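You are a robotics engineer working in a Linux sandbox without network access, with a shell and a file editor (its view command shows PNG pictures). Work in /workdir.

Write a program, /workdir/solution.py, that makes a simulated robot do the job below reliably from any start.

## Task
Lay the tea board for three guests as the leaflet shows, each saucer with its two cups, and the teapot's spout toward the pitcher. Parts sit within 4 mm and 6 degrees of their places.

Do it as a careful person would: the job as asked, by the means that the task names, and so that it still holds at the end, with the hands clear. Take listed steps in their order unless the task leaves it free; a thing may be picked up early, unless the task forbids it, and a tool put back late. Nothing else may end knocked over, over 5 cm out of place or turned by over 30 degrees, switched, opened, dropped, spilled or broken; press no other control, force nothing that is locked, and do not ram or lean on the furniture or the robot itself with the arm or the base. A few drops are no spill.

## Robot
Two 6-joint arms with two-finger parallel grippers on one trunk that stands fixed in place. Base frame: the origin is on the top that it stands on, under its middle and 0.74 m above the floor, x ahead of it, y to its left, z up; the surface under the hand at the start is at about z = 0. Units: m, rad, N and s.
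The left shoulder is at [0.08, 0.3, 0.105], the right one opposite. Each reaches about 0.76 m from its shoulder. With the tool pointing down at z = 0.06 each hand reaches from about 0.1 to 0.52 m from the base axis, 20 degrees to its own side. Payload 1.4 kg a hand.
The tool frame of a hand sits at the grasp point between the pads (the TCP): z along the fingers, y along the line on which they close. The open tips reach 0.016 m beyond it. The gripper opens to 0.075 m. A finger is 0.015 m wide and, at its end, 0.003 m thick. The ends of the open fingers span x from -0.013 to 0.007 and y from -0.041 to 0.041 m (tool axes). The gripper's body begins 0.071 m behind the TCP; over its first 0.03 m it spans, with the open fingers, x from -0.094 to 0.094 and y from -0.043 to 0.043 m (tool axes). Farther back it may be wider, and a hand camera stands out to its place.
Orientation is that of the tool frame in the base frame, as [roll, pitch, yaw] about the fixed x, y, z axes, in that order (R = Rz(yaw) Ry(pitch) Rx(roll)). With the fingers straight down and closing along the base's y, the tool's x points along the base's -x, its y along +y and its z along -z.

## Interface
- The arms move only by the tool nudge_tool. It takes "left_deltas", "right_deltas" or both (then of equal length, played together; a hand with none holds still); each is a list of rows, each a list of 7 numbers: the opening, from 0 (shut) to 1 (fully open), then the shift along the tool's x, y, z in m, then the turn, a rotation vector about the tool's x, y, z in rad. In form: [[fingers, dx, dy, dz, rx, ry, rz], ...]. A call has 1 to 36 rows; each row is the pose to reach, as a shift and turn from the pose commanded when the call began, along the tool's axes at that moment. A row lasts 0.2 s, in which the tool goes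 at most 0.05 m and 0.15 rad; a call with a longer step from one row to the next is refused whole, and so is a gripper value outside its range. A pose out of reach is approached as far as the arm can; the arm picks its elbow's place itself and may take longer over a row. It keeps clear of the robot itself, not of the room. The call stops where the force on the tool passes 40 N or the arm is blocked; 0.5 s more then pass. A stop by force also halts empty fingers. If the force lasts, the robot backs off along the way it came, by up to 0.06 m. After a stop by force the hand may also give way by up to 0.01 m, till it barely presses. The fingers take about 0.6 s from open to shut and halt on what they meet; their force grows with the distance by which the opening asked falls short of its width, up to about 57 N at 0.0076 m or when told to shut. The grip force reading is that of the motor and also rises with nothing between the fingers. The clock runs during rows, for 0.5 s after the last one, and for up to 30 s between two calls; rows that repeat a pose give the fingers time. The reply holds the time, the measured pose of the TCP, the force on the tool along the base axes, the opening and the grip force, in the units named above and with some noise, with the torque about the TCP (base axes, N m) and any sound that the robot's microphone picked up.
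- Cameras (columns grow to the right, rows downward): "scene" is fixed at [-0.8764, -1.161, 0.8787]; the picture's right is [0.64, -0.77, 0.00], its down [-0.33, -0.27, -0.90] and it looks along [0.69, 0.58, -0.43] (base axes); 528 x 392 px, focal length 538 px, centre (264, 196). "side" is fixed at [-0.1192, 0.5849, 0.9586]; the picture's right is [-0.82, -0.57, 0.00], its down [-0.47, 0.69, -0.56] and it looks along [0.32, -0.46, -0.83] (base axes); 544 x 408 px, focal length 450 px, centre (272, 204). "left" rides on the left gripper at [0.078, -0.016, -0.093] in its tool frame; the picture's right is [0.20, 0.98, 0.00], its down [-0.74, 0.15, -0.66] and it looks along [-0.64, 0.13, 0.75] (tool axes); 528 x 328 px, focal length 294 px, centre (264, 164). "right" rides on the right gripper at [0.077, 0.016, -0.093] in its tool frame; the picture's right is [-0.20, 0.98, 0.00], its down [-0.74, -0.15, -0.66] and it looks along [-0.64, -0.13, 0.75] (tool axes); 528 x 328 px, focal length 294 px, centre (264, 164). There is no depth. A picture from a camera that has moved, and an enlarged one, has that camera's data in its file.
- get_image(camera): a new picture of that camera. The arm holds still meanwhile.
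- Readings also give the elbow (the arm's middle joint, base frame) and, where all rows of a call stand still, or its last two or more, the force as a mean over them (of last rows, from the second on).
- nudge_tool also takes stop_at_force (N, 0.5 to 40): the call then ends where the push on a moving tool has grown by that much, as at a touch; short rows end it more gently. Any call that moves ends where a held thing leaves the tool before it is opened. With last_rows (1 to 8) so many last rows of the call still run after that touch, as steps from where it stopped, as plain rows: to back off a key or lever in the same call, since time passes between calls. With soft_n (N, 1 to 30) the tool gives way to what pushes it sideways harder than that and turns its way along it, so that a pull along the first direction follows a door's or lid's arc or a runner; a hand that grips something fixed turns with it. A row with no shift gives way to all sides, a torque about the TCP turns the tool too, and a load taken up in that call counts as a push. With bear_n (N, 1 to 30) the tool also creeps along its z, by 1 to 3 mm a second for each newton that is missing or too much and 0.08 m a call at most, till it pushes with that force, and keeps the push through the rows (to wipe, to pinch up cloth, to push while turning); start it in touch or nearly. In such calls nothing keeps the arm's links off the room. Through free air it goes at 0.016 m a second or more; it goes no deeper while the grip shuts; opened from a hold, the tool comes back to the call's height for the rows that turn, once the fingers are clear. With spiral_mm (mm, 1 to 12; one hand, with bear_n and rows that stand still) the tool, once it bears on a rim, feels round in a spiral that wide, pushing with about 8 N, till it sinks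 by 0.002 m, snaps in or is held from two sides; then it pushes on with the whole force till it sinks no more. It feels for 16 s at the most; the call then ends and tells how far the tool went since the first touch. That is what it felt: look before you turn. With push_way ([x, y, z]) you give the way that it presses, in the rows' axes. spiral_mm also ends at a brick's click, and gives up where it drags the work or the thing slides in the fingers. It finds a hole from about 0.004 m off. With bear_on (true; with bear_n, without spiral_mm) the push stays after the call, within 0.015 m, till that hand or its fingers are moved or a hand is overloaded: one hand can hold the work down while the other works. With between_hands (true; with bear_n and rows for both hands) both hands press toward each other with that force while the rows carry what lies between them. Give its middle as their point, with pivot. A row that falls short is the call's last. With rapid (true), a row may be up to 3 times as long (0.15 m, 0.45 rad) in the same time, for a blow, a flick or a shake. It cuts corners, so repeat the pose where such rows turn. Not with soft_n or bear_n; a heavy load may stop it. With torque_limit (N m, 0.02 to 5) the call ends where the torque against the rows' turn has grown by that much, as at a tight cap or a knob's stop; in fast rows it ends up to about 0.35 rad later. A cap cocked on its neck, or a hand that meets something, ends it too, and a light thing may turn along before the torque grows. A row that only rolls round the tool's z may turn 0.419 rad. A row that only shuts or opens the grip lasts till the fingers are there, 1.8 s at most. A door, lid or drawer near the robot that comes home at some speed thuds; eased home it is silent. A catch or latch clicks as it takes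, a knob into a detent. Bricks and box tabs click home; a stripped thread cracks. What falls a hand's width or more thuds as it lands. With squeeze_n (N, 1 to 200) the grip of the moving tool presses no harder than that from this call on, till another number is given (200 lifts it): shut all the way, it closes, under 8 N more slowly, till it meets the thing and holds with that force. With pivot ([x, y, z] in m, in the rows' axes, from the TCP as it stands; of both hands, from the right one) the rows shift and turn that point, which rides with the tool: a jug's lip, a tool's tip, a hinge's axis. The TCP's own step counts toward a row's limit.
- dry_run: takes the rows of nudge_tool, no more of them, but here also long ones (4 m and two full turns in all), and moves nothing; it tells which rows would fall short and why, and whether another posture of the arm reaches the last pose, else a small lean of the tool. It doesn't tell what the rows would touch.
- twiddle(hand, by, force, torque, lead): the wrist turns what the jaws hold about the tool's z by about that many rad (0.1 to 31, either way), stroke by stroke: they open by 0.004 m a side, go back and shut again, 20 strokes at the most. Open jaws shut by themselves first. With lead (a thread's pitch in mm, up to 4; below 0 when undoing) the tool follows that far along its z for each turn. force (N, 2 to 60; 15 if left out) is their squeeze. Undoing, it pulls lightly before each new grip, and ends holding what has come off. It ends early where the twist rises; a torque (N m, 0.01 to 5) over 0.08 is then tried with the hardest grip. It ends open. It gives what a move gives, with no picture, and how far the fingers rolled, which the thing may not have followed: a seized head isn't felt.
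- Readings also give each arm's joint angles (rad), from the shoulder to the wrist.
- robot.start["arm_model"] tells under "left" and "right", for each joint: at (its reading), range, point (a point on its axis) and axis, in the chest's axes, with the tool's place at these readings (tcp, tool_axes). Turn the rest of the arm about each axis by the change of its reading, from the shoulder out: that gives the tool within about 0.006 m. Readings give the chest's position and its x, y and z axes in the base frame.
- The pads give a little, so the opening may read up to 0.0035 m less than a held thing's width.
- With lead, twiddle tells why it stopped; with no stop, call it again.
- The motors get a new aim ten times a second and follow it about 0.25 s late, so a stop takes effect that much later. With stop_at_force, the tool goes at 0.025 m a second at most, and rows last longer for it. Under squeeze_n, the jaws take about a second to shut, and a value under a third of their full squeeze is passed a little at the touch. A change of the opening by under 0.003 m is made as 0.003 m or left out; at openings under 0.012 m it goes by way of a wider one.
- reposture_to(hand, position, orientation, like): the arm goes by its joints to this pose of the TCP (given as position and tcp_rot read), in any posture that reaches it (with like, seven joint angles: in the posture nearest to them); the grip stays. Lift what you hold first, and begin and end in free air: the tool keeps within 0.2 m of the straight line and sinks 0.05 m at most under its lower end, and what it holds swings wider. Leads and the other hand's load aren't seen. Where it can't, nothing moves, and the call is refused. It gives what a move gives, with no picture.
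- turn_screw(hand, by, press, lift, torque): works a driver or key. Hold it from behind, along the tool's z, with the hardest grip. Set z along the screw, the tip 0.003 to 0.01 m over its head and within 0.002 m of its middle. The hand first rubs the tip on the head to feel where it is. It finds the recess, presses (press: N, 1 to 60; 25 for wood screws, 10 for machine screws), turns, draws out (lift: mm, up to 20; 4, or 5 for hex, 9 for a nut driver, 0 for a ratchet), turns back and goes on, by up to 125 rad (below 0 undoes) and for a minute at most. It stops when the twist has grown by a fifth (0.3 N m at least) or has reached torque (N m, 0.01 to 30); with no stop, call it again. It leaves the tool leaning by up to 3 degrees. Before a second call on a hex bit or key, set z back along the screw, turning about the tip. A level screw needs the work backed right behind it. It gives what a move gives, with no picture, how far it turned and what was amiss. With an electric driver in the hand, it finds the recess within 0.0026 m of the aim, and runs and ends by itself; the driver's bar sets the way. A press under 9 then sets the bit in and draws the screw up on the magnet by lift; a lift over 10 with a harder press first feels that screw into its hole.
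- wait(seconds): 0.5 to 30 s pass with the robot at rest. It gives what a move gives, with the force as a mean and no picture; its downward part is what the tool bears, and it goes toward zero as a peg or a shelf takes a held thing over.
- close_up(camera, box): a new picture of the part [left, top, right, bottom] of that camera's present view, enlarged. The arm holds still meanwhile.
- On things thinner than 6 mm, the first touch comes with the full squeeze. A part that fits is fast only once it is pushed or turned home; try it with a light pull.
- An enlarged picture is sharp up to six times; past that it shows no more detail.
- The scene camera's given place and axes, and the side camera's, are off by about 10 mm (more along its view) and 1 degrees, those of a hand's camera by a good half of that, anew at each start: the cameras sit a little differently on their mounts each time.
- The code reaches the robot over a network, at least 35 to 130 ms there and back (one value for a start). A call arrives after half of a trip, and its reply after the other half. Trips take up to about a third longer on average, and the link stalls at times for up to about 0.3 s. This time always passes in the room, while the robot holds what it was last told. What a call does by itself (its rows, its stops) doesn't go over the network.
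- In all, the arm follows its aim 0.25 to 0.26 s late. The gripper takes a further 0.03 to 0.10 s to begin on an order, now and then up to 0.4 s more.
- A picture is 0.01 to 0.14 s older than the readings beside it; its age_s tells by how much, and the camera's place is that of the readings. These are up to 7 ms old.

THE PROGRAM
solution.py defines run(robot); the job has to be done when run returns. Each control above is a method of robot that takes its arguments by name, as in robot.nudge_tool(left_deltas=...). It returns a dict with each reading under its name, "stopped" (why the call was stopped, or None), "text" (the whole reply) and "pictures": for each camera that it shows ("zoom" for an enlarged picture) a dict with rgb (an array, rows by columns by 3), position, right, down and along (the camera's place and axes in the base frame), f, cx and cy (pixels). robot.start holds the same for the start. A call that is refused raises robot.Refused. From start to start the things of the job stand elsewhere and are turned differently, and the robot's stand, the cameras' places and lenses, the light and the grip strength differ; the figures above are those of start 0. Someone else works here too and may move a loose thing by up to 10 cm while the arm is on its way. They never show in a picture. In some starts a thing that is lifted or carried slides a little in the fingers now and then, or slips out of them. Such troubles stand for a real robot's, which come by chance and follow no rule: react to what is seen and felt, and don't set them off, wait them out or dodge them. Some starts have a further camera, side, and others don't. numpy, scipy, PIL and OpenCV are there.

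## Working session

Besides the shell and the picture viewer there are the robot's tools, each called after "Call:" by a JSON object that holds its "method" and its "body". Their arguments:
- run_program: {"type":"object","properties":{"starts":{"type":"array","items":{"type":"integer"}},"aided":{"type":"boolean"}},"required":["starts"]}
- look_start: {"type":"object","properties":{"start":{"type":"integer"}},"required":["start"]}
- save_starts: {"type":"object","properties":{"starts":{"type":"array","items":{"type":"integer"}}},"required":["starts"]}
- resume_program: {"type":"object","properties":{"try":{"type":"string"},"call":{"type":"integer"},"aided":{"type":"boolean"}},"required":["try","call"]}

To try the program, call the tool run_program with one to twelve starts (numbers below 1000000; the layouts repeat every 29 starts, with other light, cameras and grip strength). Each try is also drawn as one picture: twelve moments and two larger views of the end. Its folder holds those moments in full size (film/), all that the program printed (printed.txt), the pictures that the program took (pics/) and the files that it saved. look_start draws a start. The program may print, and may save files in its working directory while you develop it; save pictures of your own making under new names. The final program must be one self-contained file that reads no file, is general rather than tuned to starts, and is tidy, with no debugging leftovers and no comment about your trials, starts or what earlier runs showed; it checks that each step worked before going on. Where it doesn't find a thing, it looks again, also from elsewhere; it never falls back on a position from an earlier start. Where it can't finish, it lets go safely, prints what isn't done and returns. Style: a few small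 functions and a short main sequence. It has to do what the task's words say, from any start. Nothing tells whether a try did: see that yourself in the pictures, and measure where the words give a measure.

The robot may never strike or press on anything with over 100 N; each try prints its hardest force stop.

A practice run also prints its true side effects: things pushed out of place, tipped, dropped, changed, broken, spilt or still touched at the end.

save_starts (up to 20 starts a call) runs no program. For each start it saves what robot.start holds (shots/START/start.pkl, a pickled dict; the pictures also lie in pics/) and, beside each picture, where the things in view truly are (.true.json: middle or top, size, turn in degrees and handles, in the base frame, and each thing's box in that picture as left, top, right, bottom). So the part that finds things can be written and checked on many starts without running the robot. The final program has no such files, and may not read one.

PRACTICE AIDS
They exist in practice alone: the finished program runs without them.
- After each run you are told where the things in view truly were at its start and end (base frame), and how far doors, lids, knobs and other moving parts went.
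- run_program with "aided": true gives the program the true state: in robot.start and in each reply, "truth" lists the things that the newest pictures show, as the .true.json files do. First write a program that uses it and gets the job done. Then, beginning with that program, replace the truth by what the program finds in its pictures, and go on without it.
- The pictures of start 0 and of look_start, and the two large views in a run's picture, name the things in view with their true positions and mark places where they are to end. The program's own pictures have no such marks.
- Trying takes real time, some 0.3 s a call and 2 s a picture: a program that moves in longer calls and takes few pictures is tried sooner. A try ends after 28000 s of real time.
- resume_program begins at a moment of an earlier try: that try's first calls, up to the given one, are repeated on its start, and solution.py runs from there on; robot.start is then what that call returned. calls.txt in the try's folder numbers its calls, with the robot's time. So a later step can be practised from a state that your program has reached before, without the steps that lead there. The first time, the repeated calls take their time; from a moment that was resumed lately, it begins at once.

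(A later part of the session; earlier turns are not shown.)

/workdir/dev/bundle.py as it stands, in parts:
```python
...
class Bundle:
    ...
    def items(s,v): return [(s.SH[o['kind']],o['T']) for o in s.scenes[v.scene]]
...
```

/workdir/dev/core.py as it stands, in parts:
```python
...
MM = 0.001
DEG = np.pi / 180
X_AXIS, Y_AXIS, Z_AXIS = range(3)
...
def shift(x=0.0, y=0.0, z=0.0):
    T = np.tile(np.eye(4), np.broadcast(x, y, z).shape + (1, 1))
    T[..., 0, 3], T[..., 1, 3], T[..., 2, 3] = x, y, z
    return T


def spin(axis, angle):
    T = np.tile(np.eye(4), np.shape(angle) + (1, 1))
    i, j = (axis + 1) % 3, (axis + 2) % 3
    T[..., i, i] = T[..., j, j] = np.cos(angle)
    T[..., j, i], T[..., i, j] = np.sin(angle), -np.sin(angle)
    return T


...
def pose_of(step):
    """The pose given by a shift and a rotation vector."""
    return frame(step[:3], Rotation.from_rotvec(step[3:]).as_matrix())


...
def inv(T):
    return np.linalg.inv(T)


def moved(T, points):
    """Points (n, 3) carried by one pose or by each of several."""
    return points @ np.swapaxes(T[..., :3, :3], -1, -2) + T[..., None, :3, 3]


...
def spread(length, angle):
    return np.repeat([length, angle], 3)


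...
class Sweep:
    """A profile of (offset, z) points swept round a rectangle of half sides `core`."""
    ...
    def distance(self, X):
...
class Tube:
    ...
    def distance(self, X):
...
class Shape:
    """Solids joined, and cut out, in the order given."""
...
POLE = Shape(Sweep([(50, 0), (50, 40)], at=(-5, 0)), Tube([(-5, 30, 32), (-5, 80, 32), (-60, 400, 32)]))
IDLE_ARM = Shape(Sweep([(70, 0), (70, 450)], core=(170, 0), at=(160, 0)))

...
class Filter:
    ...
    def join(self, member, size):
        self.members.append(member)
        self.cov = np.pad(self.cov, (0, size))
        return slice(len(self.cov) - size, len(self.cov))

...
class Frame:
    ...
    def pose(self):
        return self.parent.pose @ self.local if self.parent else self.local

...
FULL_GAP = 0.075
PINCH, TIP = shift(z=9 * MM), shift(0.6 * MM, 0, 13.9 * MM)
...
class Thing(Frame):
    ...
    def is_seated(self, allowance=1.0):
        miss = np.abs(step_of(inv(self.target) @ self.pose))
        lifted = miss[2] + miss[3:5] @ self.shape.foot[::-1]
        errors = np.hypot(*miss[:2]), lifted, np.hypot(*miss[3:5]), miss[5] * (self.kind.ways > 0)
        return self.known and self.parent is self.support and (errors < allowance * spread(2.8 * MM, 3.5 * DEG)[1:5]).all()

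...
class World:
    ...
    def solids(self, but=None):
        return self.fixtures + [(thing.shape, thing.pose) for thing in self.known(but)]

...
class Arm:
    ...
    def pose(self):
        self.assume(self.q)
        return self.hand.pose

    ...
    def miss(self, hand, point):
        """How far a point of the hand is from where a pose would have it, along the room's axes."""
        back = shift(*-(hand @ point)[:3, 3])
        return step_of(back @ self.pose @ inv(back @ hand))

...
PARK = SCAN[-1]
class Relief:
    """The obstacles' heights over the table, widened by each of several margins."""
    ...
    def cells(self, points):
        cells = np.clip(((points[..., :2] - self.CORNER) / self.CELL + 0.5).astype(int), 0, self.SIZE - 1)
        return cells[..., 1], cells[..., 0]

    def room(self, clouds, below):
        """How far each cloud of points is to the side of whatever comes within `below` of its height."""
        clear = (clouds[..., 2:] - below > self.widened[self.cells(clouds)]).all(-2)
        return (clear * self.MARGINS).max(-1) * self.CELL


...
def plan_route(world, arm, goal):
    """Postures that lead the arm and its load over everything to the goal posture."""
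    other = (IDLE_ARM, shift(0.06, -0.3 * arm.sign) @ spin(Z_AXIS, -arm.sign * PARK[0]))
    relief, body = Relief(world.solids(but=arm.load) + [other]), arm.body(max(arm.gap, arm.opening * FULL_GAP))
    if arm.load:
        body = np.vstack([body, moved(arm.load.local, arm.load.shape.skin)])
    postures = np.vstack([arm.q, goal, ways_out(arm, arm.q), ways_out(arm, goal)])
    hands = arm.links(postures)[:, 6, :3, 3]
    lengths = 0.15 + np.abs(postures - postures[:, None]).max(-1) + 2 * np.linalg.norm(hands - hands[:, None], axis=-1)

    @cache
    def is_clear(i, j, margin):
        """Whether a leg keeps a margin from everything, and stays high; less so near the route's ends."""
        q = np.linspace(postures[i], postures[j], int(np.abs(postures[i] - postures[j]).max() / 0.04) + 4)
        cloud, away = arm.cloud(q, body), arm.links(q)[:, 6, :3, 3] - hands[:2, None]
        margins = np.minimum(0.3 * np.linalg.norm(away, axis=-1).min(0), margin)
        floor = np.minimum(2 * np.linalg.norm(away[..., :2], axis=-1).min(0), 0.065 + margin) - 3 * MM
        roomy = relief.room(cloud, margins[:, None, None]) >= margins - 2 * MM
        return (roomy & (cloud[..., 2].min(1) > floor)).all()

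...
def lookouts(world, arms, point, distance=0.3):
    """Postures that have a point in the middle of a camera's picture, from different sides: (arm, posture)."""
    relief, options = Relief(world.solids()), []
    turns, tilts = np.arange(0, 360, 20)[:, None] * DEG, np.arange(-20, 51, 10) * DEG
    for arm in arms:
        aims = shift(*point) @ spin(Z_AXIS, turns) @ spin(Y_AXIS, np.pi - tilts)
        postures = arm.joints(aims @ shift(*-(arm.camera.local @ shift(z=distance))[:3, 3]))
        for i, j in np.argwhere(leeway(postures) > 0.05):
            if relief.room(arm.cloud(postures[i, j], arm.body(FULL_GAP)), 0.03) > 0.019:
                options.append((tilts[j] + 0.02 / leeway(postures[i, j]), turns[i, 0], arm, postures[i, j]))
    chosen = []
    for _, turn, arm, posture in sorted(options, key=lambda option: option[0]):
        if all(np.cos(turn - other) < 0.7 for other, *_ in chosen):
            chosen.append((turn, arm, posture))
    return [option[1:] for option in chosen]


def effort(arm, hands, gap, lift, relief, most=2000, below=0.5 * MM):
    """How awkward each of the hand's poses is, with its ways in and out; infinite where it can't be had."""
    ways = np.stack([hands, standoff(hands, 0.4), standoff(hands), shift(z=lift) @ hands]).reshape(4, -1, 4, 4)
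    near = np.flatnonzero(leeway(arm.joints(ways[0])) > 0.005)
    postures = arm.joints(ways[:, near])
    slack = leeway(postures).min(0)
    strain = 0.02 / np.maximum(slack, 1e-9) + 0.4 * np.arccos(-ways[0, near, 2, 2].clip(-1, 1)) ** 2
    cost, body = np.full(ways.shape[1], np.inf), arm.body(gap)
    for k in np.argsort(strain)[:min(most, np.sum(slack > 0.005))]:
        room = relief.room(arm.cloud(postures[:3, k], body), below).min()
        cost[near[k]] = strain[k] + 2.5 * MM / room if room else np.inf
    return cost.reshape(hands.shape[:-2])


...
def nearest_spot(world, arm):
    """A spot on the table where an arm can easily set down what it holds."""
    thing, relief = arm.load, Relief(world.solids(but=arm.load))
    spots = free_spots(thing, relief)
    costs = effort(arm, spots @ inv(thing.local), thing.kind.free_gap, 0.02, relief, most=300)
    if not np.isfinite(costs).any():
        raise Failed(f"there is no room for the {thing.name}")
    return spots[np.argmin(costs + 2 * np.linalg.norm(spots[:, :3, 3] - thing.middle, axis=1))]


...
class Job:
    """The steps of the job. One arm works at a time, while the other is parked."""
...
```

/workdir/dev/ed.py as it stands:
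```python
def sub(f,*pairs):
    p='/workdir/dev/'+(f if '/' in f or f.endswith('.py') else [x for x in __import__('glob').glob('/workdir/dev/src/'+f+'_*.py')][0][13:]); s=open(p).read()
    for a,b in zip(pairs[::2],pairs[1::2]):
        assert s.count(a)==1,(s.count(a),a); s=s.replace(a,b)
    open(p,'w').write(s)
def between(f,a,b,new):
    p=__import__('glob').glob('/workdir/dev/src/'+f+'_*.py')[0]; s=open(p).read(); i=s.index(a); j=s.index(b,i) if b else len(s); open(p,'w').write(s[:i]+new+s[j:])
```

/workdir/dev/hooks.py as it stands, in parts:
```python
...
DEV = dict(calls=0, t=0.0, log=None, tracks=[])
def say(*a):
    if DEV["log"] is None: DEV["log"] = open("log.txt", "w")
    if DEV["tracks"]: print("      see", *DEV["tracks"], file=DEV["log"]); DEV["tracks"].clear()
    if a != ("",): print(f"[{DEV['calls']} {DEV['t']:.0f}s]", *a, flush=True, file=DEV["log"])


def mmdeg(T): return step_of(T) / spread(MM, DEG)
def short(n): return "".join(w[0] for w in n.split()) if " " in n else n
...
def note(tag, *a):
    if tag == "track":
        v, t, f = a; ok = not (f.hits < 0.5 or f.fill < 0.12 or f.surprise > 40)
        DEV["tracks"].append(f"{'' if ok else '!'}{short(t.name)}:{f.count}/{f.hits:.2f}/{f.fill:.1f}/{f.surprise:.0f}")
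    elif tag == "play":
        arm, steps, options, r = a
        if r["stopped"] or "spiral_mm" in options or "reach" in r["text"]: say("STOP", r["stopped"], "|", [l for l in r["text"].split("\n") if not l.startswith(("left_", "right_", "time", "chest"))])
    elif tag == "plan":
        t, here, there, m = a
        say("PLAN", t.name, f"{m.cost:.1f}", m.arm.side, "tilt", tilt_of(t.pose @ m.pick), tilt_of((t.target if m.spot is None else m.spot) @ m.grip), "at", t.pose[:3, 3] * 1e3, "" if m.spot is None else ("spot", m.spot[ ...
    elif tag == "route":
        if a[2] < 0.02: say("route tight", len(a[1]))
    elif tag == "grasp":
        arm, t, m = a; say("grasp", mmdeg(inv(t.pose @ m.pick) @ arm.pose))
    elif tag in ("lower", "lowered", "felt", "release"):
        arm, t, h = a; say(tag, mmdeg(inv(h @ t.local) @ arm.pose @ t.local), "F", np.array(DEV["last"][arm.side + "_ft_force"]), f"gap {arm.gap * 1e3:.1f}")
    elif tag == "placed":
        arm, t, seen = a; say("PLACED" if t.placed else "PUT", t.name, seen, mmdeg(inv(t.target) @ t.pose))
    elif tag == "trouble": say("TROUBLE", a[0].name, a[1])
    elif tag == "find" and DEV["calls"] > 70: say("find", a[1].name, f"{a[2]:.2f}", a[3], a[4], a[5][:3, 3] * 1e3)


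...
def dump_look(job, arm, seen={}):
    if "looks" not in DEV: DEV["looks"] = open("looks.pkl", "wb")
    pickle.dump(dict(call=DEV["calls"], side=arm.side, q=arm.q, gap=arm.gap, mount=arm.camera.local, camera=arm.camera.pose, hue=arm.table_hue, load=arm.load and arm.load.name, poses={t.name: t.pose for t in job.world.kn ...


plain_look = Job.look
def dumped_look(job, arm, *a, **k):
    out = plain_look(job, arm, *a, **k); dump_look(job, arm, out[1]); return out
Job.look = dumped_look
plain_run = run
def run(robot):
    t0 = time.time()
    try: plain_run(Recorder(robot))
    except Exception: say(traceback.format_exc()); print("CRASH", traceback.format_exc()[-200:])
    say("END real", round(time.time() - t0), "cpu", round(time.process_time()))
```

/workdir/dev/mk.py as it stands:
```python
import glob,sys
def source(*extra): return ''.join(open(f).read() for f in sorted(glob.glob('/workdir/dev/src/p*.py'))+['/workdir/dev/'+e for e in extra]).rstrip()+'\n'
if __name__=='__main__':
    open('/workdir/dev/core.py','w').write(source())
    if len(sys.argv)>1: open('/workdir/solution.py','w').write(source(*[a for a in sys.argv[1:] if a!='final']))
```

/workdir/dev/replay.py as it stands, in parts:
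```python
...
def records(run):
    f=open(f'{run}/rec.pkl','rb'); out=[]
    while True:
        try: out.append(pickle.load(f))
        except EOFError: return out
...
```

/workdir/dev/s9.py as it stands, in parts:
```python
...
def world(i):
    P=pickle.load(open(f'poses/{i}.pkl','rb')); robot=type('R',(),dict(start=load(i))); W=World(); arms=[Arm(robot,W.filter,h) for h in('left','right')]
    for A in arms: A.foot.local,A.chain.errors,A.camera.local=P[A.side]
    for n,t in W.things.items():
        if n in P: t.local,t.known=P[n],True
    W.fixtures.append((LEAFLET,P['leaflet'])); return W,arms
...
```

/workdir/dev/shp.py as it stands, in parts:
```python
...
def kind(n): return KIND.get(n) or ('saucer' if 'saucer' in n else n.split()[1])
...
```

View /workdir/dev/a.png

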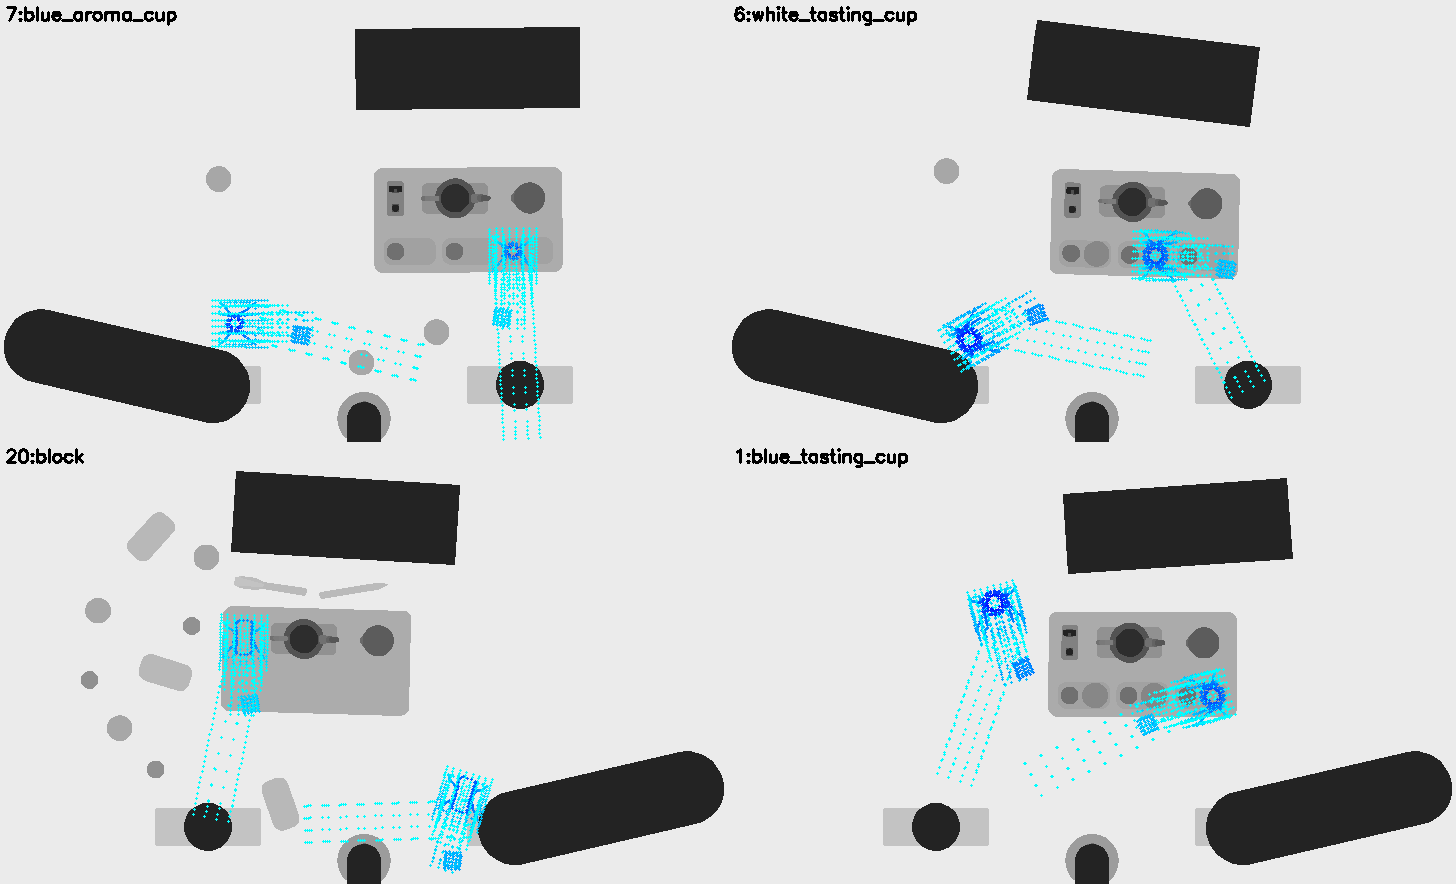

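```bash
cd /workdir/dev; export OMP_NUM_THREADS=1 OPENBLAS_NUM_THREADS=1; python - <<'EOF'
from ed import *
sub('p8','''    def room(self, clouds, below):
        """How far each cloud of points is to the side of whatever comes within `below` of its height."""
        clear = (clouds[..., 2:] - below > self.widened[self.cells(clouds)]).all(-2)
        return (clear * self.MARGINS).max(-1) * self.CELL
''','''    def room(self, clouds, below, arm=None):
        """How far each cloud of points is to the side of whatever comes within `below` of its height."""
        clear = (clouds[..., 2:] - below > self.widened[self.cells(clouds)]).all(-2)
        if arm:
            parked = shift(0.06, -0.3 * arm.sign) @ spin(Z_AXIS, -arm.sign * PARK[0])
            clear &= PARKED_ARM.distance(moved(inv(parked), clouds[..., ::7, :])).min(-1)[..., None] > self.MARGINS * self.CELL
        return (clear * self.MARGINS).max(-1) * self.CELL
''','''    other = (IDLE_ARM, shift(0.06, -0.3 * arm.sign) @ spin(Z_AXIS, -arm.sign * PARK[0]))
    relief, body = Relief(world.solids(but=arm.load) + [other]), arm''','''    relief, body = Relief(world.solids(but=arm.load)), arm''',
'relief.room(cloud, margins[:, None, None])','relief.room(cloud, margins[:, None, None], arm)',
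'arm.body(FULL_GAP)), 0.03)','arm.body(FULL_GAP)), 0.03, arm)','body), below).min()','body), below, arm).min()',
'''    strain = 0.02 / np.maximum(slack, 1e-9) + 0.4 * np.arccos(-ways[0, near, 2, 2].clip(-1, 1)) ** 2
''','''    tilt, across = np.arccos(-ways[0, near, 2, 2].clip(-1, 1)), np.maximum(-arm.sign * postures[0, :, 0] - 0.8, 0)
    strain = 0.02 / np.maximum(slack, 1e-9) + 0.4 * tilt ** 2 + across
''','''kind.free_gap,
                         (kind.depth - kind.drop + 15) * MM, relief) for arm in arms}''','''kind.free_gap, 0.055, relief)
             for arm in arms}''')
sub('p2b','IDLE_ARM = Shape(Sweep([(70, 0), (70, 450)], core=(170, 0), at=(160, 0)))','PARKED_ARM = Shape(Sweep([(65, -9), (65, 500)], core=(170, 0), at=(165, 0)))')
sub('hooks.py','''        v, t, f = a; ok = not (f.hits < 0.5 or f.fill < 0.12 or f.surprise > 40)
        DEV["tracks"].append(f"{'' if ok else '!'}{short(t.name)}:{f.count}/{f.hits:.2f}/{f.fill:.1f}/{f.surprise:.0f}")
''','''        v, t, f, first, (turn, shifts) = a; ok = not (f.hits < 0.5 or f.surprise > 40)
        extra = f"<{'T' if not np.allclose(turn, np.eye(4)) else 'W'}{shifts}:{first.hits:.2f}/{first.surprise:.0f}{mmdeg(pose_of(f.step))}>" if shifts else ""
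        DEV["tracks"].append(f"{'' if ok else '!'}{short(t.name)}:{f.count}/{f.hits:.2f}/{f.fill:.1f}/{f.surprise:.0f}{extra}")
    elif tag == "drag": say("DRAG", a[0].name, a[1][0], a[1][-1][:2, 3] * 1e3 if len(a[1]) > 1 else "")
    elif tag == "inspected":
        for t, s in a[1].items():
            if t.support: say("INSPECT", t.name, t.placed, "".join({None: "-", True: "+", False: "!"}[x] for x in s), mmdeg(inv(t.target) @ t.pose))
''','''        t, here, there, m = a
''','''        t, here, there, m = a
        if m.cost == np.inf: return say("PLAN none", t.name, [min(c.min() for c in e.values()) for e in (here, there)], t.pose[:3, 3] * 1e3)
''','''arm, t, m = a; say("grasp", mmdeg(inv(t.pose @ m.pick) @ arm.pose))''','''arm, t, m = a; say("grasp", arm.miss(t.pose @ m, PINCH) / spread(MM, DEG))''',
'("lower", "lowered", "felt", "release")','("lower", "blocked", "release")','''say(tag, mmdeg(inv(h @ t.local) @ arm.pose @ t.local),''','''say(tag, arm.miss(h, t.local) / spread(MM, DEG),''',
'''arm, t, seen = a; say("PLACED" if t.placed else "PUT", t.name, seen, mmdeg(inv(t.target) @ t.pose))''','''arm, t = a; say("PLACED" if t.is_seated() else "PUT" if t.parent else "ASIDE", t.name, mmdeg(inv(t.target) @ t.pose) if t.parent else "")''',
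'if a[2] < 0.02: say("route tight", len(a[1]))','if a[2] < 0.012: say("route tight", len(a[1]))',
'''plain_look = Job.look
def dumped_look(job, arm, *a, **k):
    out = plain_look(job, arm, *a, **k); dump_look(job, arm, out[1]); return out
Job.look = dumped_look
''','''plain_look = Job.look
def dumped_look(job, arm, *a, **k):
    try: return plain_look(job, arm, *a, **k)
    finally: dump_look(job, arm)
Job.look = dumped_look
plain_views = Job.views_of
def dumped_views(job, *a):
    for view in plain_views(job, *a):
        try: yield view
        finally: dump_look(job, view.arm)
Job.views_of = dumped_views
''')
EOF
python mk.py hooks.py; (python s10.py 7 6 11 15 > o1.txt 2>&1 &) ; python s10.py 1 20 22 18 > o2.txt 2>&1; sleep 5; cat o1.txt o2.txt
```

```text
7 21 s [1.96 2.23 0.17] [4.04 3.   0.52] DRAG strainer r 1.0 tilt 42 [-45.96 -38.57] scoop>l3.3/40,40 brush:r3.1/-20,70
6 20 s [1.92 2.22 0.21] [3.5  4.   0.93] scoop:l2.6/-25,65
11 19 s [1.94 2.31 0.19] [3.59 3.   0.61] scoop>r3.4/0,0
15 20 s [1.89 2.18 0.17] [3.85 4.   0.55] block>r3.5/10,10 scoop:l2.6/-25,65 brush>l3.4/-20,-20 brush:l2.3/-25,65 bs>r2.8/40,40
1 21 s [1.96 2.35 0.21] [3.24 4.   0.88] scoop>l3.1/35,35 ws>r3.0/0,0
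20 20 s [1.79 2.37 0.19] [4.24 4.   0.63] block:l2.3/30,30 scoop:l2.6/-25,65 brush>l3.4/25,25 brush:l2.3/-25,65 bs>l2.7/30,30
22 19 s [1.85 2.28 0.19] [3.37 4.   0.51] scoop>r3.2/20,20
18 25 s [1.98 2.22 0.25] [3.72 3.   1.91] grate>r1.8/5,5 pitcher>r2.7/-45,-45 block:r2.7/60,60 brush:r2.4/40,-50 ws>l1.9/5,5 bs>l2.3/-15,-15
```

Call:
{"method": "run_program", "body": {"starts": [1,2], "aided": true}}

```text
start 1: the program ran to its end; ended at 1157 s after 624 calls; force stops 1, the hardest at 40 N; side effects: none; picture: runs/021_start1/film.png
truly, at the start (base frame, m): drip pan middle [0.219, -0.392, 0.015], turned 138.0 degrees; bamboo grate middle [0.353, -0.359, 0.009], turned -86.0 degrees; clay teapot middle [0.458, -0.374, 0.031], turned -83.0 degrees; teapot infuser middle [0.333, -0.596, 0.024], turned -152.0 degrees; clay lid middle [0.518, -0.562, 0.016], turned -24.0 degrees; sharing pitcher middle [0.341, -0.498, 0.033], turned -101.0 degrees; copper strainer middle [0.598, -0.469, 0.01], turned -58.0 degrees; tool block middle [0.249, -0.499, 0.025], turned 107.0 degrees; bamboo scoop middle [0.521, -0.011, 0.006], turned 4.0 degrees; pot brush middle [0.517, -0.195, 0.006], turned -178.0 degrees; green oblong saucer middle [0.195, -0.047, 0.008], turned -10.0 degrees; green tasting cup middle [0.199, 0.12, 0.015], turned 102.0 degrees; green aroma cup middle [0.494, 0.291, 0.025], turned -70.0 degrees; white oblong saucer middle [0.105, 0.109, 0.008], turned 60.0 degrees; white tasting cup middle [0.377, 0.189, 0.015], turned 27.0 degrees; white aroma cup middle [0.674, 0.226, 0.025], turned -50.0 degrees
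truly, at the end (base frame, m): drip pan middle [0.418, -0.074, 0.023], turned -90.0 degrees; bamboo grate middle [0.418, -0.074, 0.041], turned 90.0 degrees; clay teapot middle [0.419, -0.077, 0.076], turned -90.0 degrees; teapot infuser middle [0.42, -0.075, 0.092], turned -62.0 degrees; clay lid middle [0.42, -0.076, 0.125], turned 36.0 degrees; sharing pitcher middle [0.417, -0.217, 0.053], turned -90.0 degrees; copper strainer middle [0.418, -0.218, 0.089], turned -28.0 degrees; tool block middle [0.435, 0.041, 0.055], turned 91.0 degrees; bamboo scoop middle [0.487, 0.041, 0.079], turned -90.0 degrees; pot brush middle [0.517, -0.195, 0.006], turned -178.0 degrees; green oblong saucer middle [0.195, -0.047, 0.008], turned -10.0 degrees; green tasting cup middle [0.199, 0.12, 0.015], turned 102.0 degrees; green aroma cup middle [0.494, 0.291, 0.025], turned -70.0 degrees; white oblong saucer middle [0.105, 0.109, 0.008], turned 60.0 degrees; white tasting cup middle [0.377, 0.189, 0.015], turned 27.0 degrees; white aroma cup middle [0.674, 0.226, 0.025], turned -50.0 degrees
Stopped: gave up on the scoop: the scoop is not to be seen
Not in place: scoop, brush, green saucer, white saucer, blue saucer, green aroma cup, white aroma cup, blue aroma cup, green tasting cup, white tasting cup, blue tasting cup

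start 2: the program ran to its end; ended at 520 s after 351 calls; force stops 0; side effects: none; picture: runs/021_start2/film.png
truly, at the start (base frame, m): drip pan middle [0.144, -0.135, 0.015], turned -8.0 degrees; bamboo grate middle [0.369, -0.164, 0.009], turned -94.0 degrees; clay teapot middle [0.463, -0.182, 0.031], turned -82.0 degrees; teapot infuser middle [0.669, -0.2, 0.024], turned -128.0 degrees; clay lid middle [0.23, -0.399, 0.016], turned -66.0 degrees; sharing pitcher middle [0.553, -0.124, 0.033], turned -79.0 degrees; copper strainer middle [0.411, -0.334, 0.01], turned -142.0 degrees; tool block middle [0.268, -0.226, 0.025], turned -41.0 degrees; bamboo scoop middle [0.542, 0.17, 0.006], turned -2.0 degrees; pot brush middle [0.542, 0.017, 0.006], turned 170.0 degrees; green oblong saucer middle [0.176, 0.178, 0.008], turned 112.0 degrees; green tasting cup middle [0.457, 0.386, 0.015], turned -27.0 degrees; green aroma cup middle [0.38, 0.399, 0.025], turned 38.0 degrees; white oblong saucer middle [0.117, 0.425, 0.008], turned 7.0 degrees; white tasting cup middle [0.322, 0.487, 0.015], turned 143.0 degrees; white aroma cup middle [0.279, 0.392, 0.025], turned -84.0 degrees
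truly, at the end (base frame, m): drip pan middle [0.416, 0.124, 0.023], turned -90.0 degrees; bamboo grate middle [0.417, 0.124, 0.041], turned -90.0 degrees; clay teapot middle [0.418, 0.123, 0.076], turned -89.0 degrees; teapot infuser middle [0.418, 0.125, 0.092], turned -98.0 degrees; clay lid middle [0.418, 0.126, 0.125], turned -6.0 degrees; sharing pitcher middle [0.418, -0.017, 0.053], turned -90.0 degrees; copper strainer middle [0.416, -0.017, 0.089], turned -83.0 degrees; tool block middle [0.417, 0.24, 0.039], turned 89.0 degrees; bamboo scoop middle [0.434, 0.239, 0.093], turned -90.0 degrees; pot brush middle [0.414, 0.243, 0.129], turned -92.0 degrees; green oblong saucer middle [0.176, 0.178, 0.008], turned 112.0 degrees; green tasting cup middle [0.457, 0.386, 0.015], turned -27.0 degrees; green aroma cup middle [0.38, 0.399, 0.025], turned 38.0 degrees; white oblong saucer middle [0.117, 0.425, 0.008], turned 7.0 degrees; white tasting cup middle [0.322, 0.487, 0.015], turned 143.0 degrees; white aroma cup middle [0.279, 0.392, 0.025], turned -84.0 degrees
Stopped: gave up on the brush: there is no room for the brush
Not in place: brush, green saucer, white saucer, blue saucer, green aroma cup, white aroma cup, blue aroma cup, green tasting cup, white tasting cup, blue tasting cup
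```

```bash
cd /workdir; grep -v "^      see" runs/021_start1/log.txt | cut -c1-200 | head -150
```

```text
[40 58s] PLAN pan 0.8 right tilt 10 10 at [ 212.9 -390.6   -0. ] 
[45 87s] grasp [-0.2 -0.9 -0.3  0.1 -0.1  0. ]
[53 100s] lower [-0.5 -0.2 19.4 -0.  -0.   0.2] F [4.1 2.1 0. ] gap 57.6
[56 103s] release [ 0.7 -1.1  2.   0.  -0.2 -0.3] F [ 2.1  1.5 11. ] gap 57.6
[59 105s] PUT pan [ 2.3  0.4  2.4  0.  -0.8 -0.5]
[59 105s] PLAN pan 0.8 right tilt 14 15 at [416.5 -75.7  10.5] 
[65 111s] grasp [-0.3 -0.1 -0.8 -0.   0.1 -0.2]
[72 118s] lower [ 0.6  0.4 20.7  0.2 -0.2 -0.1] F [-1.   0.2  0. ] gap 57.6
[75 121s] release [-0.7 -1.7  3.1 -0.1  0.3 -0.1] F [-0.9 -1.8 16.1] gap 57.6
[76 122s] STOP stopped in row 1 (right hand): the force on the tool passed its limit at 40 N (the readings are from after the stop); the commanded pose is now the measured one | ["right joints allow a
[78 124s] PUT pan [ 1.7 -1.  11.6 -1.2  6.6 -0.9]
[78 124s] PLAN pan 0.8 right tilt 22 15 at [414.9 -75.3  19.8] 
[83 128s] grasp [ 0.9 -0.4  0.4 -0.1  0.2  0.1]
[90 135s] lower [-0.5 -0.6 19.3 -0.3  0.2 -0.2] F [ 2.9  1.5 -0.1] gap 57.6
[92 138s] release [ 0.3 -0.1  0.6  0.1 -0.2  0.1] F [0.3 1.6 1.2] gap 57.6
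[95 140s] PLACED pan [ 0.2  0.5  0.7 -1.2 -0.   0.3]
[95 140s] PLAN grate 0.9 right tilt -15 -15 at [ 351.5 -357.7    0. ] 
[100 147s] grasp [-0.3 -1.8  0.4 -0.1  0.2  0.5]
[108 160s] lower [-0.1  0.3  8.4  0.2  0.2 -0.1] F [2.1 0.8 0.7] gap 57.6
[110 162s] release [-0.7  1.7  1.5  0.9  0.1 -0.1] F [ 2.2 -2.4 10.5] gap 57.6
[113 165s] PUT grate [-1.8 -0.7  1.5 -0.3  1.3 -0.3]
[113 165s] PLAN grate 0.9 right tilt 16 15 at [415.9 -71.1  33.5] 
[120 176s] grasp [ 0.4 -0.5 -0.7 -0.  -0.  -0.2]
[127 183s] lower [ 0.3 -0.5  8.3 -0.1  0.3  0.1] F [-2.8 -2.  -0.9] gap 57.6
[128 184s] release [ 0.3 -0.1 -0.2 -0.1  0.   0. ] F [2.9 2.5 5.9] gap 57.6
[131 187s] PLACED grate [ 0.9  0.4  0.6  1.3 -0.3 -0.1]
[131 187s] PLAN teapot 0.8 right tilt 20 20 at [ 455.9 -370.7    0. ] 
[136 194s] grasp [-0.6 -1.1 -0.2 -0.   0.1 -0.1]
[145 205s] lower [ 0.5  0.1  9.3 -0.1 -0.1 -0.2] F [-3.4 -1.8 -3.9] gap 51.2
[146 206s] release [-0.4 -0.5 -0.6 -0.3  0.2 -0. ] F [1.9 0.  4.3] gap 51.2
[149 208s] PLACED teapot [ 0.4 -0.3 -0.4 -0.9  0.3 -0. ]
[149 208s] PLAN infuser 0.8 right tilt 20 20 at [ 331.5 -596.3    0. ] 
[155 216s] grasp [ 0.2  0.3 -1.3  0.1  0.   0.1]
[161 225s] lower [ 0.  -0.7 40.  -0.2  0.3 -0.1] F [3.4 2.9 2.8] gap 51.2
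[164 229s] release [0.8 0.1 1.2 0.1 0.1 0.2] F [-0.6 -0.3  1.2] gap 51.2
[167 232s] PLACED infuser [ 0.1  0.8  0.2  0.5 -0.2  0.2]
[167 232s] PLAN lid 0.9 right tilt 25 25 at [ 512.9 -563.5   -0. ] 
[172 239s] grasp [ 0.9 -1.2 -0.   0.2 -0.  -0. ]
[178 248s] lower [ 0.   0.4 11.7 -0.1 -0.   0.2] F [2.8 3.  0.7] gap 13.8
[179 249s] release [ 1.6 -0.2 -1.   0.2 -0.  -0.1] F [2.2 2.3 2.4] gap 13.8
[182 252s] PLACED lid [ 0.2  1.6 -1.1 -0.2 -0.3 -0.2]
[182 252s] PLAN pitcher 0.8 right tilt 15 15 at [ 336.9 -499.1   -0. ] 
[188 260s] grasp [ 0.8  0.3 -0.1  0.1 -0.   0.1]
[197 272s] lower [-0.5 -0.5  7.4 -0.   0.1 -0.3] F [3.5 0.4 0. ] gap 56.6
[198 273s] release [-0.6 -1.1  0.9 -0.1  0.  -0.3] F [ 0.5 -0.4  1.1] gap 56.6
[201 276s] PLACED pitcher [-0.5  1.   0.2  0.4  0.1  0. ]
[201 276s] PLAN strainer 0.9 right tilt 30 30 at [ 595.4 -470.1   -0.1] 
[206 282s] grasp [ 0.4 -1.7  0.3 -0.3 -0.2  0. ]
[213 292s] lower [-0.2 -0.3  9.5 -0.1 -0.3  0.1] F [ 1.9  0.9 -0.3] gap 55.7
[214 293s] release [ 1.4 -1.  -0.1  0.1 -0.2 -0. ] F [1.2 0.1 1.7] gap 55.7
[217 295s] PLACED strainer [-0.9 -1.5 -0.3 -0.5  0.1 -0.2]
[217 295s] PLAN block 1.4 right tilt 25 25 at [ 246.  -499.5   -0. ] 
[222 301s] grasp [ 0.  -0.7 -1.   0.2 -0.2  0.1]
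[231 316s] lower [-0.4  0.1 15.1  0.1  0.2  0.2] F [-1.7 -1.3 -2.3] gap 28.8
[233 318s] release [-0.7 -0.2 -0.3 -0.   0.2  0.3] F [2.4 3.5 3.6] gap 28.8
[236 321s] PLACED block [-0.7 -0.6 -0.1  0.  -0.1  0.1]
[236 321s] PLAN scoop 3.1 left tilt 35 35 at [522.2 -80.8   5.7] ('spot', array([269.2, 111.3]))
[239 335s] TROUBLE scoop the scoop has to be taken in another way
[239 335s] PLAN scoop 3.3 right tilt 35 35 at [522.4 -80.9   5.7] ('spot', array([269.2, 111.3]))
[247 353s] grasp [-0.6 -0.5 -0.2 -0.1  0.1  0.2]
[256 365s] ASIDE scoop 
[256 365s] PLAN scoop 1.7 left tilt -35 55 at [270.1 112.3   6.1] 
[263 381s] grasp [ 0.8 -0.7  1.2 -0.1  0.2 -0.1]
[271 393s] lower [ 0.1 -0.5 41.5  0.1  0.2 -0.1] F [ 2.1 -1.7  1. ] gap 11.5
[274 397s] release [ 0.2 -0.4 20.7  0.2 -0.3  0.1] F [ 0.1 -0.3  1.8] gap 11.5
[277 399s] PUT scoop [ 4.9 -0.   0.8  0.5 -4.   0.6]
[277 399s] PLAN none scoop [np.float64(inf), np.float64(0.39340515649226077)] [427.   38.6  25. ]
[277 399s] DRAG scoop 0.8037801612224684 [60. -0.]
[283 410s] grasp [ 0.8 -1.1  0.2 -0.  -0.2  0.2]
[290 421s] PLAN none scoop [np.float64(inf), np.float64(0.39295065742389557)] [431.9  36.6  26.9]
[290 421s] DRAG scoop 0.7890188580542838 [ 56.4 -20.5]
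[292 427s] TROUBLE scoop the scoop has to be taken in another way
[294 430s] PLAN none scoop [np.float64(inf), np.float64(0.364143273364734)] [427.3  36.   26.7]
[294 430s] DRAG scoop 0.7116115738847342 [60.  0.]
[300 438s] grasp [-0.3 -1.7 -0.8  0.2 -0.1 -0.3]
[313 473s] find scoop 0.25 False False [775.3 515.2   6. ]
[316 480s] find scoop 0.01 False False [ 252.2 -738.8    6. ]
[316 480s] find scoop -0.27 False False [ 362.2 -738.7    6. ]
[318 483s] find scoop -0.10 False False [ 252.2 -738.8    6. ]
[318 483s] find scoop -0.12 False False [ 362.2 -738.7    6. ]
[320 486s] find scoop 0.23 False False [ 442.9 -741.8    6. ]
[320 486s] find scoop 0.04 False False [ 790.6 -774.3    6. ]
[320 486s] find scoop -0.11 False False [ 790.9 -699.8    6. ]
[322 490s] find scoop 0.23 False False [ 443.1 -741.6    6. ]
[322 490s] find scoop 0.08 False False [ 788.6 -772.2    6. ]
[322 490s] find scoop -0.11 False False [ 790.7 -699.6    6. ]
[326 497s] find scoop 0.10 False False [ 794.  -373.2    6. ]
[326 497s] find scoop 0.05 False False [ 636.7 -735.     6. ]
[328 501s] find scoop 0.12 False False [ 793.3 -373.5    6. ]
[328 501s] find scoop 0.06 False False [ 633.5 -735.3    6. ]
[345 544s] find scoop 0.16 False False [797.5 397.8   6. ]
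[347 547s] find scoop 0.20 False False [797.7 397.7   6. ]
[349 550s] find scoop -0.32 False False [417.  535.5   6. ]
[351 553s] find scoop -0.05 False False [417.  535.5   6. ]
[353 556s] find scoop 0.03 False False [296.4 545.2   6. ]
[353 556s] find scoop -0.35 False False [195.  543.6   6. ]
[355 560s] find scoop -0.07 False False [296.4 545.2   6. ]
[355 560s] find scoop -0.35 False False [195.  543.6   6. ]
[357 562s] find scoop -0.04 False False [417.  535.5   6. ]
[357 562s] find scoop -0.13 False False [296.4 545.2   6. ]
[357 562s] TROUBLE scoop the scoop is not to be seen
[365 591s] find scoop 0.34 False False [663.3 529.2   6. ]
[372 604s] find scoop 0.30 False False [ 445.2 -743.4    6. ]
[372 604s] find scoop 0.02 False False [ 618.  -371.2    6. ]
[372 604s] find scoop 0.01 False False [ 790.6 -774.3    6. ]
[374 609s] find scoop 0.29 False False [ 445.2 -743.6    6. ]
[374 609s] find scoop 0.03 False False [ 790.2 -775.6    6. ]
[374 609s] find scoop -0.08 False False [ 617.6 -371.     6. ]
[374 609s] find scoop -0.23 False False [ 782.6 -573.4    6. ]
[378 616s] find scoop 0.14 False False [ 792.  -372.8    6. ]
[378 616s] find scoop 0.03 False False [ 632.6 -736.     6. ]
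[380 619s] find scoop 0.10 False False [ 790.9 -371.6    6. ]
[393 652s] find scoop 0.06 False False [-75.6 213.1   6. ]
[395 659s] find scoop 0.11 False False [-74.4 212.2   6. ]
[397 662s] find scoop 0.23 False False [797.5 407.3   6. ]
[399 666s] find scoop 0.24 False False [797.7 408.3   6. ]
[401 668s] find scoop -0.22 False False [557.3 537.2   6. ]
[403 671s] find scoop 0.01 False False [557.3 537.2   6. ]
[403 671s] find scoop -0.09 False False [804.1 493.3   6. ]
[405 675s] find scoop 0.08 False False [291.5 545.5   6. ]
[405 675s] find scoop -0.09 False False [804.1 493.3   6. ]
[405 675s] find scoop -0.27 False False [153.3 545.4   6. ]
[407 678s] find scoop 0.01 False False [265.7 537.6   6. ]
[407 678s] find scoop -0.02 False False [291.5 545.5   6. ]
[407 678s] find scoop -0.27 False False [153.3 545.4   6. ]
[409 681s] find scoop 0.13 False False [265.7 537.6   6. ]
[409 681s] find scoop 0.10 False False [-75.4 212.9   6. ]
[409 681s] find scoop -0.01 False False [557.3 537.2   6. ]
[409 681s] find scoop -0.07 False False [291.5 545.5   6. ]
[409 681s] find scoop -0.21 False False [265.7 537.6   6. ]
[409 681s] TROUBLE scoop the scoop is not to be seen
[414 698s] PLAN none scoop [np.float64(inf), np.float64(0.330055052804087)] [430.2  37.2  28. ]
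[414 698s] DRAG scoop 0.7094020671609664 [56.4 20.5]
[417 712s] TROUBLE scoop the scoop has to be taken in another way
[419 715s] PLAN none scoop [np.float64(inf), np.float64(0.3299413954078291)] [425.4  39.8  22. ]
[419 715s] DRAG scoop 0.876210000803898 [ 84.6 -30.8]
[421 718s] TROUBLE scoop the scoop is not where it was
[425 723s] find scoop -0.02 False False [430.4  42.4   6. ]
[427 727s] find scoop 0.13 False False [430.8  45.1   6. ]
[427 727s] find scoop 0.02 False False [443.6  62.6   6. ]
[430 738s] find scoop 0.23 False False [443.8  62.4   6. ]
[430 738s] find scoop -0.15 False False [682.9 134.6   6. ]
[432 743s] find scoop 0.40 False False [679.5 133.2   6. ]
[436 748s] find scoop 0.33 False False [ 444.2 -741.5    6. ]
[436 748s] find scoop -0.09 False False [ 652.  -727.8    6. ]
[438 753s] find scoop 0.35 False False [ 444.5 -742.     6. ]
[442 759s] find scoop 0.14 False False [ 791.5 -372.2    6. ]
[442 759s] find scoop 0.02 False False [ 628.8 -736.     6. ]
[444 763s] find scoop 0.12 False False [ 791.  -372.3    6. ]
[444 763s] find scoop 0.02 False False [ 625.  -735.4    6. ]
```

```bash
cd /workdir; grep -v "^      see" runs/021_start2/log.txt | cut -c1-200 | head -120
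```

```text
[40 61s] PLAN pan 1.4 left tilt 10 10 at [ 134.8 -137.5    0. ] 
[48 99s] grasp [ 1.6 -0.3  0.3  0.1 -0.  -0.3]
[54 108s] lower [ 0.1 -0.3 18.9  0.1  0.4 -0.1] F [ 3.1 -0.8 -0.8] gap 57.8
[57 112s] release [-0.8 -0.2  5.7 -0.4 -0.3 -0. ] F [ 1.6 -0.9 21.2] gap 57.8
[60 116s] PUT pan [-1.5 -1.3  2.  -0.6  0.8 -0. ]
[60 116s] PLAN pan 0.8 left tilt 9 10 at [413.1 117.7  10. ] 
[67 124s] grasp [-1.9  2.4  1.8  0.5  0.4  0.3]
[74 132s] lower [-0.   0.2 21.2 -0.2  0.1 -0.1] F [-1.4  1.4 -1.6] gap 57.8
[76 134s] release [-0.5  0.3 -0.3 -0.1 -0.1  0.1] F [-0.4  0.5  4.9] gap 57.8
[79 138s] PLACED pan [-0.3 -0.7  0.1 -0.2  0.4  0.2]
[79 138s] PLAN grate 1.1 right tilt 35 35 at [ 358.5 -170.4   -0.1] 
[86 154s] grasp [ 0.6 -1.7 -0.1 -0.  -0.1  0.2]
[97 167s] lower [ 0.2 -0.2  8.1 -0.2  0.4  0. ] F [4.3 4.1 0.3] gap 57.8
[99 169s] release [-0.8  0.3  2.9  1.  -0.1  0. ] F [2.  1.6 8.8] gap 57.8
[102 172s] PLACED grate [ 1.4 -0.4  2.2 -0.  -0.   0.5]
[102 172s] PLAN teapot 1.1 right tilt 35 35 at [ 452.3 -189.9    0. ] 
[110 182s] grasp [-0.1  0.1 -0.2  0.1 -0.1  0. ]
[120 195s] lower [-0.1 -0.4  8.4  0.2  0.  -0.3] F [0.9 2.5 0. ] gap 50.8
[121 197s] release [-0.7  0.8  1.1 -0.   0.3  0.1] F [0.5 2.  3.2] gap 50.8
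[124 199s] PLACED teapot [ 0.7  0.3  0.5 -0.6  0.1  0.6]
[124 199s] PLAN infuser 1.2 right tilt 40 40 at [ 659.5 -212.3   -0. ] 
[132 209s] grasp [-1.7 -1.  -2.4  0.1  0.4  0.1]
[140 220s] lower [-0.3 -0.7 41.   0.1 -0.2  0. ] F [ 0.5  1.  -1.6] gap 51.0
[144 225s] release [ 1.1  1.7  1.3  0.2  0.  -0. ] F [2.1 2.1 3.7] gap 51.0
[147 228s] PLACED infuser [-0.7  1.  -0.2  0.1  0.   0.3]
[147 228s] PLAN lid 1.3 right tilt 45 46 at [ 214.4 -402.2   -0. ] 
[154 238s] grasp [-0.6 -1.1 -0.3 -0.3  0.2 -0.2]
[161 249s] lower [-0.3 -0.4 10.6  0.2 -0.1 -0.3] F [ 0.6  0.6 -1.3] gap 14.0
[163 252s] release [-0.3  2.6 -0.5  0.5 -0.1 -0.1] F [4.  3.2 2.1] gap 14.0
[166 254s] PLACED lid [-1.8  0.  -0.3  0.1  0.7 -0.1]
[166 254s] PLAN pitcher 0.9 right tilt 25 25 at [ 544.  -131.7   -0. ] 
[173 263s] grasp [ 0.9  0.2  1.8  0.2 -0.2 -0.2]
[179 271s] lower [-0.2 -0.2  9.8 -0.2  0.   0.1] F [3.2 2.5 1.6] gap 56.8
[180 273s] release [-0.3  0.  -0.  -0.2  0.1  0. ] F [0.7 1.1 0. ] gap 56.8
[183 275s] PLACED pitcher [-0.3  0.2 -0.2  0.3 -0.  -0.3]
[183 275s] PLAN strainer 0.8 right tilt 20 20 at [ 398.7 -337.8    0. ] 
[189 283s] grasp [ 0.8  0.   1.5 -0.2  0.1 -0.1]
[197 294s] lower [0.5 0.4 9.5 0.1 0.1 0.1] F [ 3.2  2.9 -0.2] gap 56.5
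[198 295s] release [-1.3  1.1  0.8 -0.1 -0.3  0. ] F [1.6 0.6 2.2] gap 56.5
[201 298s] PLACED strainer [ 0.4  0.7 -0.1 -0.2 -0.   0.1]
[201 298s] PLAN block 1.9 left tilt 55 55 at [ 255.1 -225.5   -0.1] 
[210 318s] grasp [ 1.8 -0.5 -0.7 -0.  -0.   0.1]
[221 335s] lower [-0.4  1.1 14.1 -0.   0.   0.1] F [ 1.3 -0.5 -1.3] gap 29.0
[222 336s] blocked [ 3.5 -0.9  7.9 -0.2 -0.9  0. ] F [ 0.2 -0.3  3.3] gap 29.0
[230 342s] lower [-0.3  0.5 13.9  0.2  0.1  0.1] F [ 1.  -0.8  1.5] gap 29.0
[232 345s] release [ 4.7 -0.8  2.6 -0.2 -1.2  0.1] F [-3.2  1.1  3.6] gap 29.0
[235 348s] PUT block [ 1.9  0.4 10.2 -0.5 -0.1  0.9]
[235 348s] PLAN block 0.8 left tilt 15 15 at [411.8 240.6  25.1] 
[237 350s] TROUBLE block the block has to be taken in another way
[237 350s] PLAN block 0.8 left tilt 9 20 at [404.4 240.4  21.8] 
[242 356s] grasp [-1.1  1.5 -0.8 -0.  -0.  -0.2]
[249 364s] lower [ 0.1  0.5 14.3 -0.1 -0.2 -0.1] F [ 1.  -0.3  0.3] gap 29.0
[251 366s] release [ 0.6 -0.1 -1.1  0.2 -0.   0.3] F [0.3 0.3 0.7] gap 29.0
[254 368s] PLACED block [ 0.3 -0.2 -0.4  0.3  0.3  0.3]
[254 368s] PLAN scoop 1.8 left tilt -35 55 at [529.1  97.    5.8] 
[256 374s] TROUBLE scoop the scoop has to be taken in another way
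[256 374s] PLAN scoop 2.3 left tilt -35 55 at [528.8  96.3   5.8] 
[263 381s] grasp [-1.6 -0.4  2.3 -1.   0.7 -0.1]
[271 393s] lower [ 0.6 -0.3 42.8 -0.2 -0.  -0.1] F [-2.7 -0.4 -0.8] gap 11.5
[273 395s] release [-0.3 -0.2 21.3  0.   0.2 -0.1] F [-0.3 -0.1  0.9] gap 11.5
[276 398s] PLACED scoop [ 1.4  0.2  0.3 -0.2 -2.2  1.1]
[276 398s] PLAN brush 3.7 right tilt 40 40 at [542.3  76.8   5.7] ('spot', array([ 347.3, -176.4]))
[279 411s] TROUBLE brush the brush has to be taken in another way
[279 411s] PLAN brush 3.8 right tilt 35 35 at [542.1  77.6   5.7] ('spot', array([ 347.3, -176.4]))
[281 415s] TROUBLE brush the brush has to be taken in another way
[281 415s] PLAN brush 3.8 right tilt 40 40 at [542.2  75.7   5.7] ('spot', array([ 347.3, -176.4]))
[283 418s] TROUBLE brush the brush has to be taken in another way
[283 418s] PLAN brush 4.3 left tilt -25 -25 at [542.4  74.9   5.7] ('spot', array([206.3, 120.2]))
[291 440s] grasp [-2.6  0.1  0.9 -0.3  0.7  0. ]
[300 454s] ASIDE brush 
[300 454s] PLAN brush 2.4 left tilt -25 65 at [203.9 117.1   6. ] 
[307 466s] grasp [ 0.1  1.5  2.5  0.8 -0.2 -0.2]
[314 479s] lower [-0.  -0.3 43.2 -0.1  0.3 -0. ] F [ 2.3 -0.1  0.7] gap 11.5
[315 480s] blocked [ 6.3 -1.3 40.  -0.5 -2.  -0. ] F [-2.   0.6  3.8] gap 11.5
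[321 485s] lower [ 0.2 -0.1 42.1 -0.1 -0.2 -0.2] F [-1.7  0.3 -0.1] gap 11.5
[322 486s] blocked [ 4.8 -1.7 39.9 -0.4 -1.5 -0.1] F [-1.5  1.5  1.5] gap 11.5
[327 490s] lower [ 1.5  0.8 42.2  0.2 -0.1  0. ] F [ 0.4 -0.4  0.2] gap 11.5
[328 491s] blocked [ 6.5 -0.9 39.7 -0.4 -1.8 -0.3] F [ 0.6 -0.9  3.4] gap 11.5
[333 496s] lower [-1.8 -1.  42.4 -0.   0.1  0.2] F [ 2.7 -0.8  1.2] gap 11.5
[334 497s] blocked [ 3.9 -2.  39.5 -0.6 -1.8  0.2] F [-1.1  0.7  4.5] gap 11.5
[339 502s] lower [ 0.9 -1.7 43.1 -0.1  0.  -0.2] F [ 1.4 -1.1  1. ] gap 11.5
[340 503s] blocked [ 5.5 -3.  39.8 -0.5 -1.7 -0.1] F [ 2.  -0.5  2.8] gap 11.5
[344 506s] lower [-1.5  1.  42.2  0.4  0.1 -0.1] F [-1.6  1.9 -0.4] gap 11.5
[345 507s] blocked [ 2.   1.5 40.  -0.1 -1.2  0.1] F [ 0.  -0.8  2.3] gap 11.5
[346 508s] TROUBLE brush the brush does not go into its seat
[346 508s] TROUBLE brush there is no room for the brush
[346 508s] TROUBLE brush there is no room for the brush
[346 508s] TROUBLE brush there is no room for the brush
[346 508s] TROUBLE brush there is no room for the brush
[346 508s] TROUBLE brush there is no room for the brush
[346 508s] TROUBLE brush there is no room for the brush
[346 508s] TROUBLE brush there is no room for the brush
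[346 508s] TROUBLE brush there is no room for the brush
[346 508s] TROUBLE brush there is no room for the brush
[347 512s] STOP stopped in row 4 (left hand): the force on the tool changed by as much as was asked; the commanded pose now lies on the row's line, as far along as the tool got | ["left joints allow a
[350 514s] ASIDE brush 
[351 520s] END real 495 cpu 68
```

```bash
cd /workdir/dev; python - <<'EOF'
from replay import *
R=records('/workdir/runs/021_start1')
for k in range(50,97):
    n,kw,r=R[k]
    T=[t for t in r.get('truth',[]) if 'pan' in t['name']]
    if k==50: print(r.get('truth',[None])[0])
    print(k,n,len(kw.get('right_deltas',[])),np.round(np.array(kw['right_deltas'][-1])*[1,1e3,1e3,1e3,57,57,57],1) if 'right_deltas' in kw else '',np.round(np.array(r['right_position'])*1e3,1),r['right_ft_force'],[(t['centre'],t['yaw'],t.get('size')) for t in T])
EOF
```

```text
{'name': 'drip pan', 'centre': [0.418, -0.076, 0.045], 'size': [0.124, 0.058, 0.03], 'yaw': -90.0, 'tilt': 0, 'foot_top_z': [0.03, 0.06]}
50 nudge_tool 2 [ 0.   0.2 -0.1 12.  -0.8 -0.8 -0.9] [421.3 -70.   64.1] [0.3, -0.4, 1.4] [([0.418, -0.076, 0.045], -90.0, [0.124, 0.058, 0.03])]Traceback (most recent call last):
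  File "<stdin>", line 7, in <module>
KeyError: 'right_position'
```

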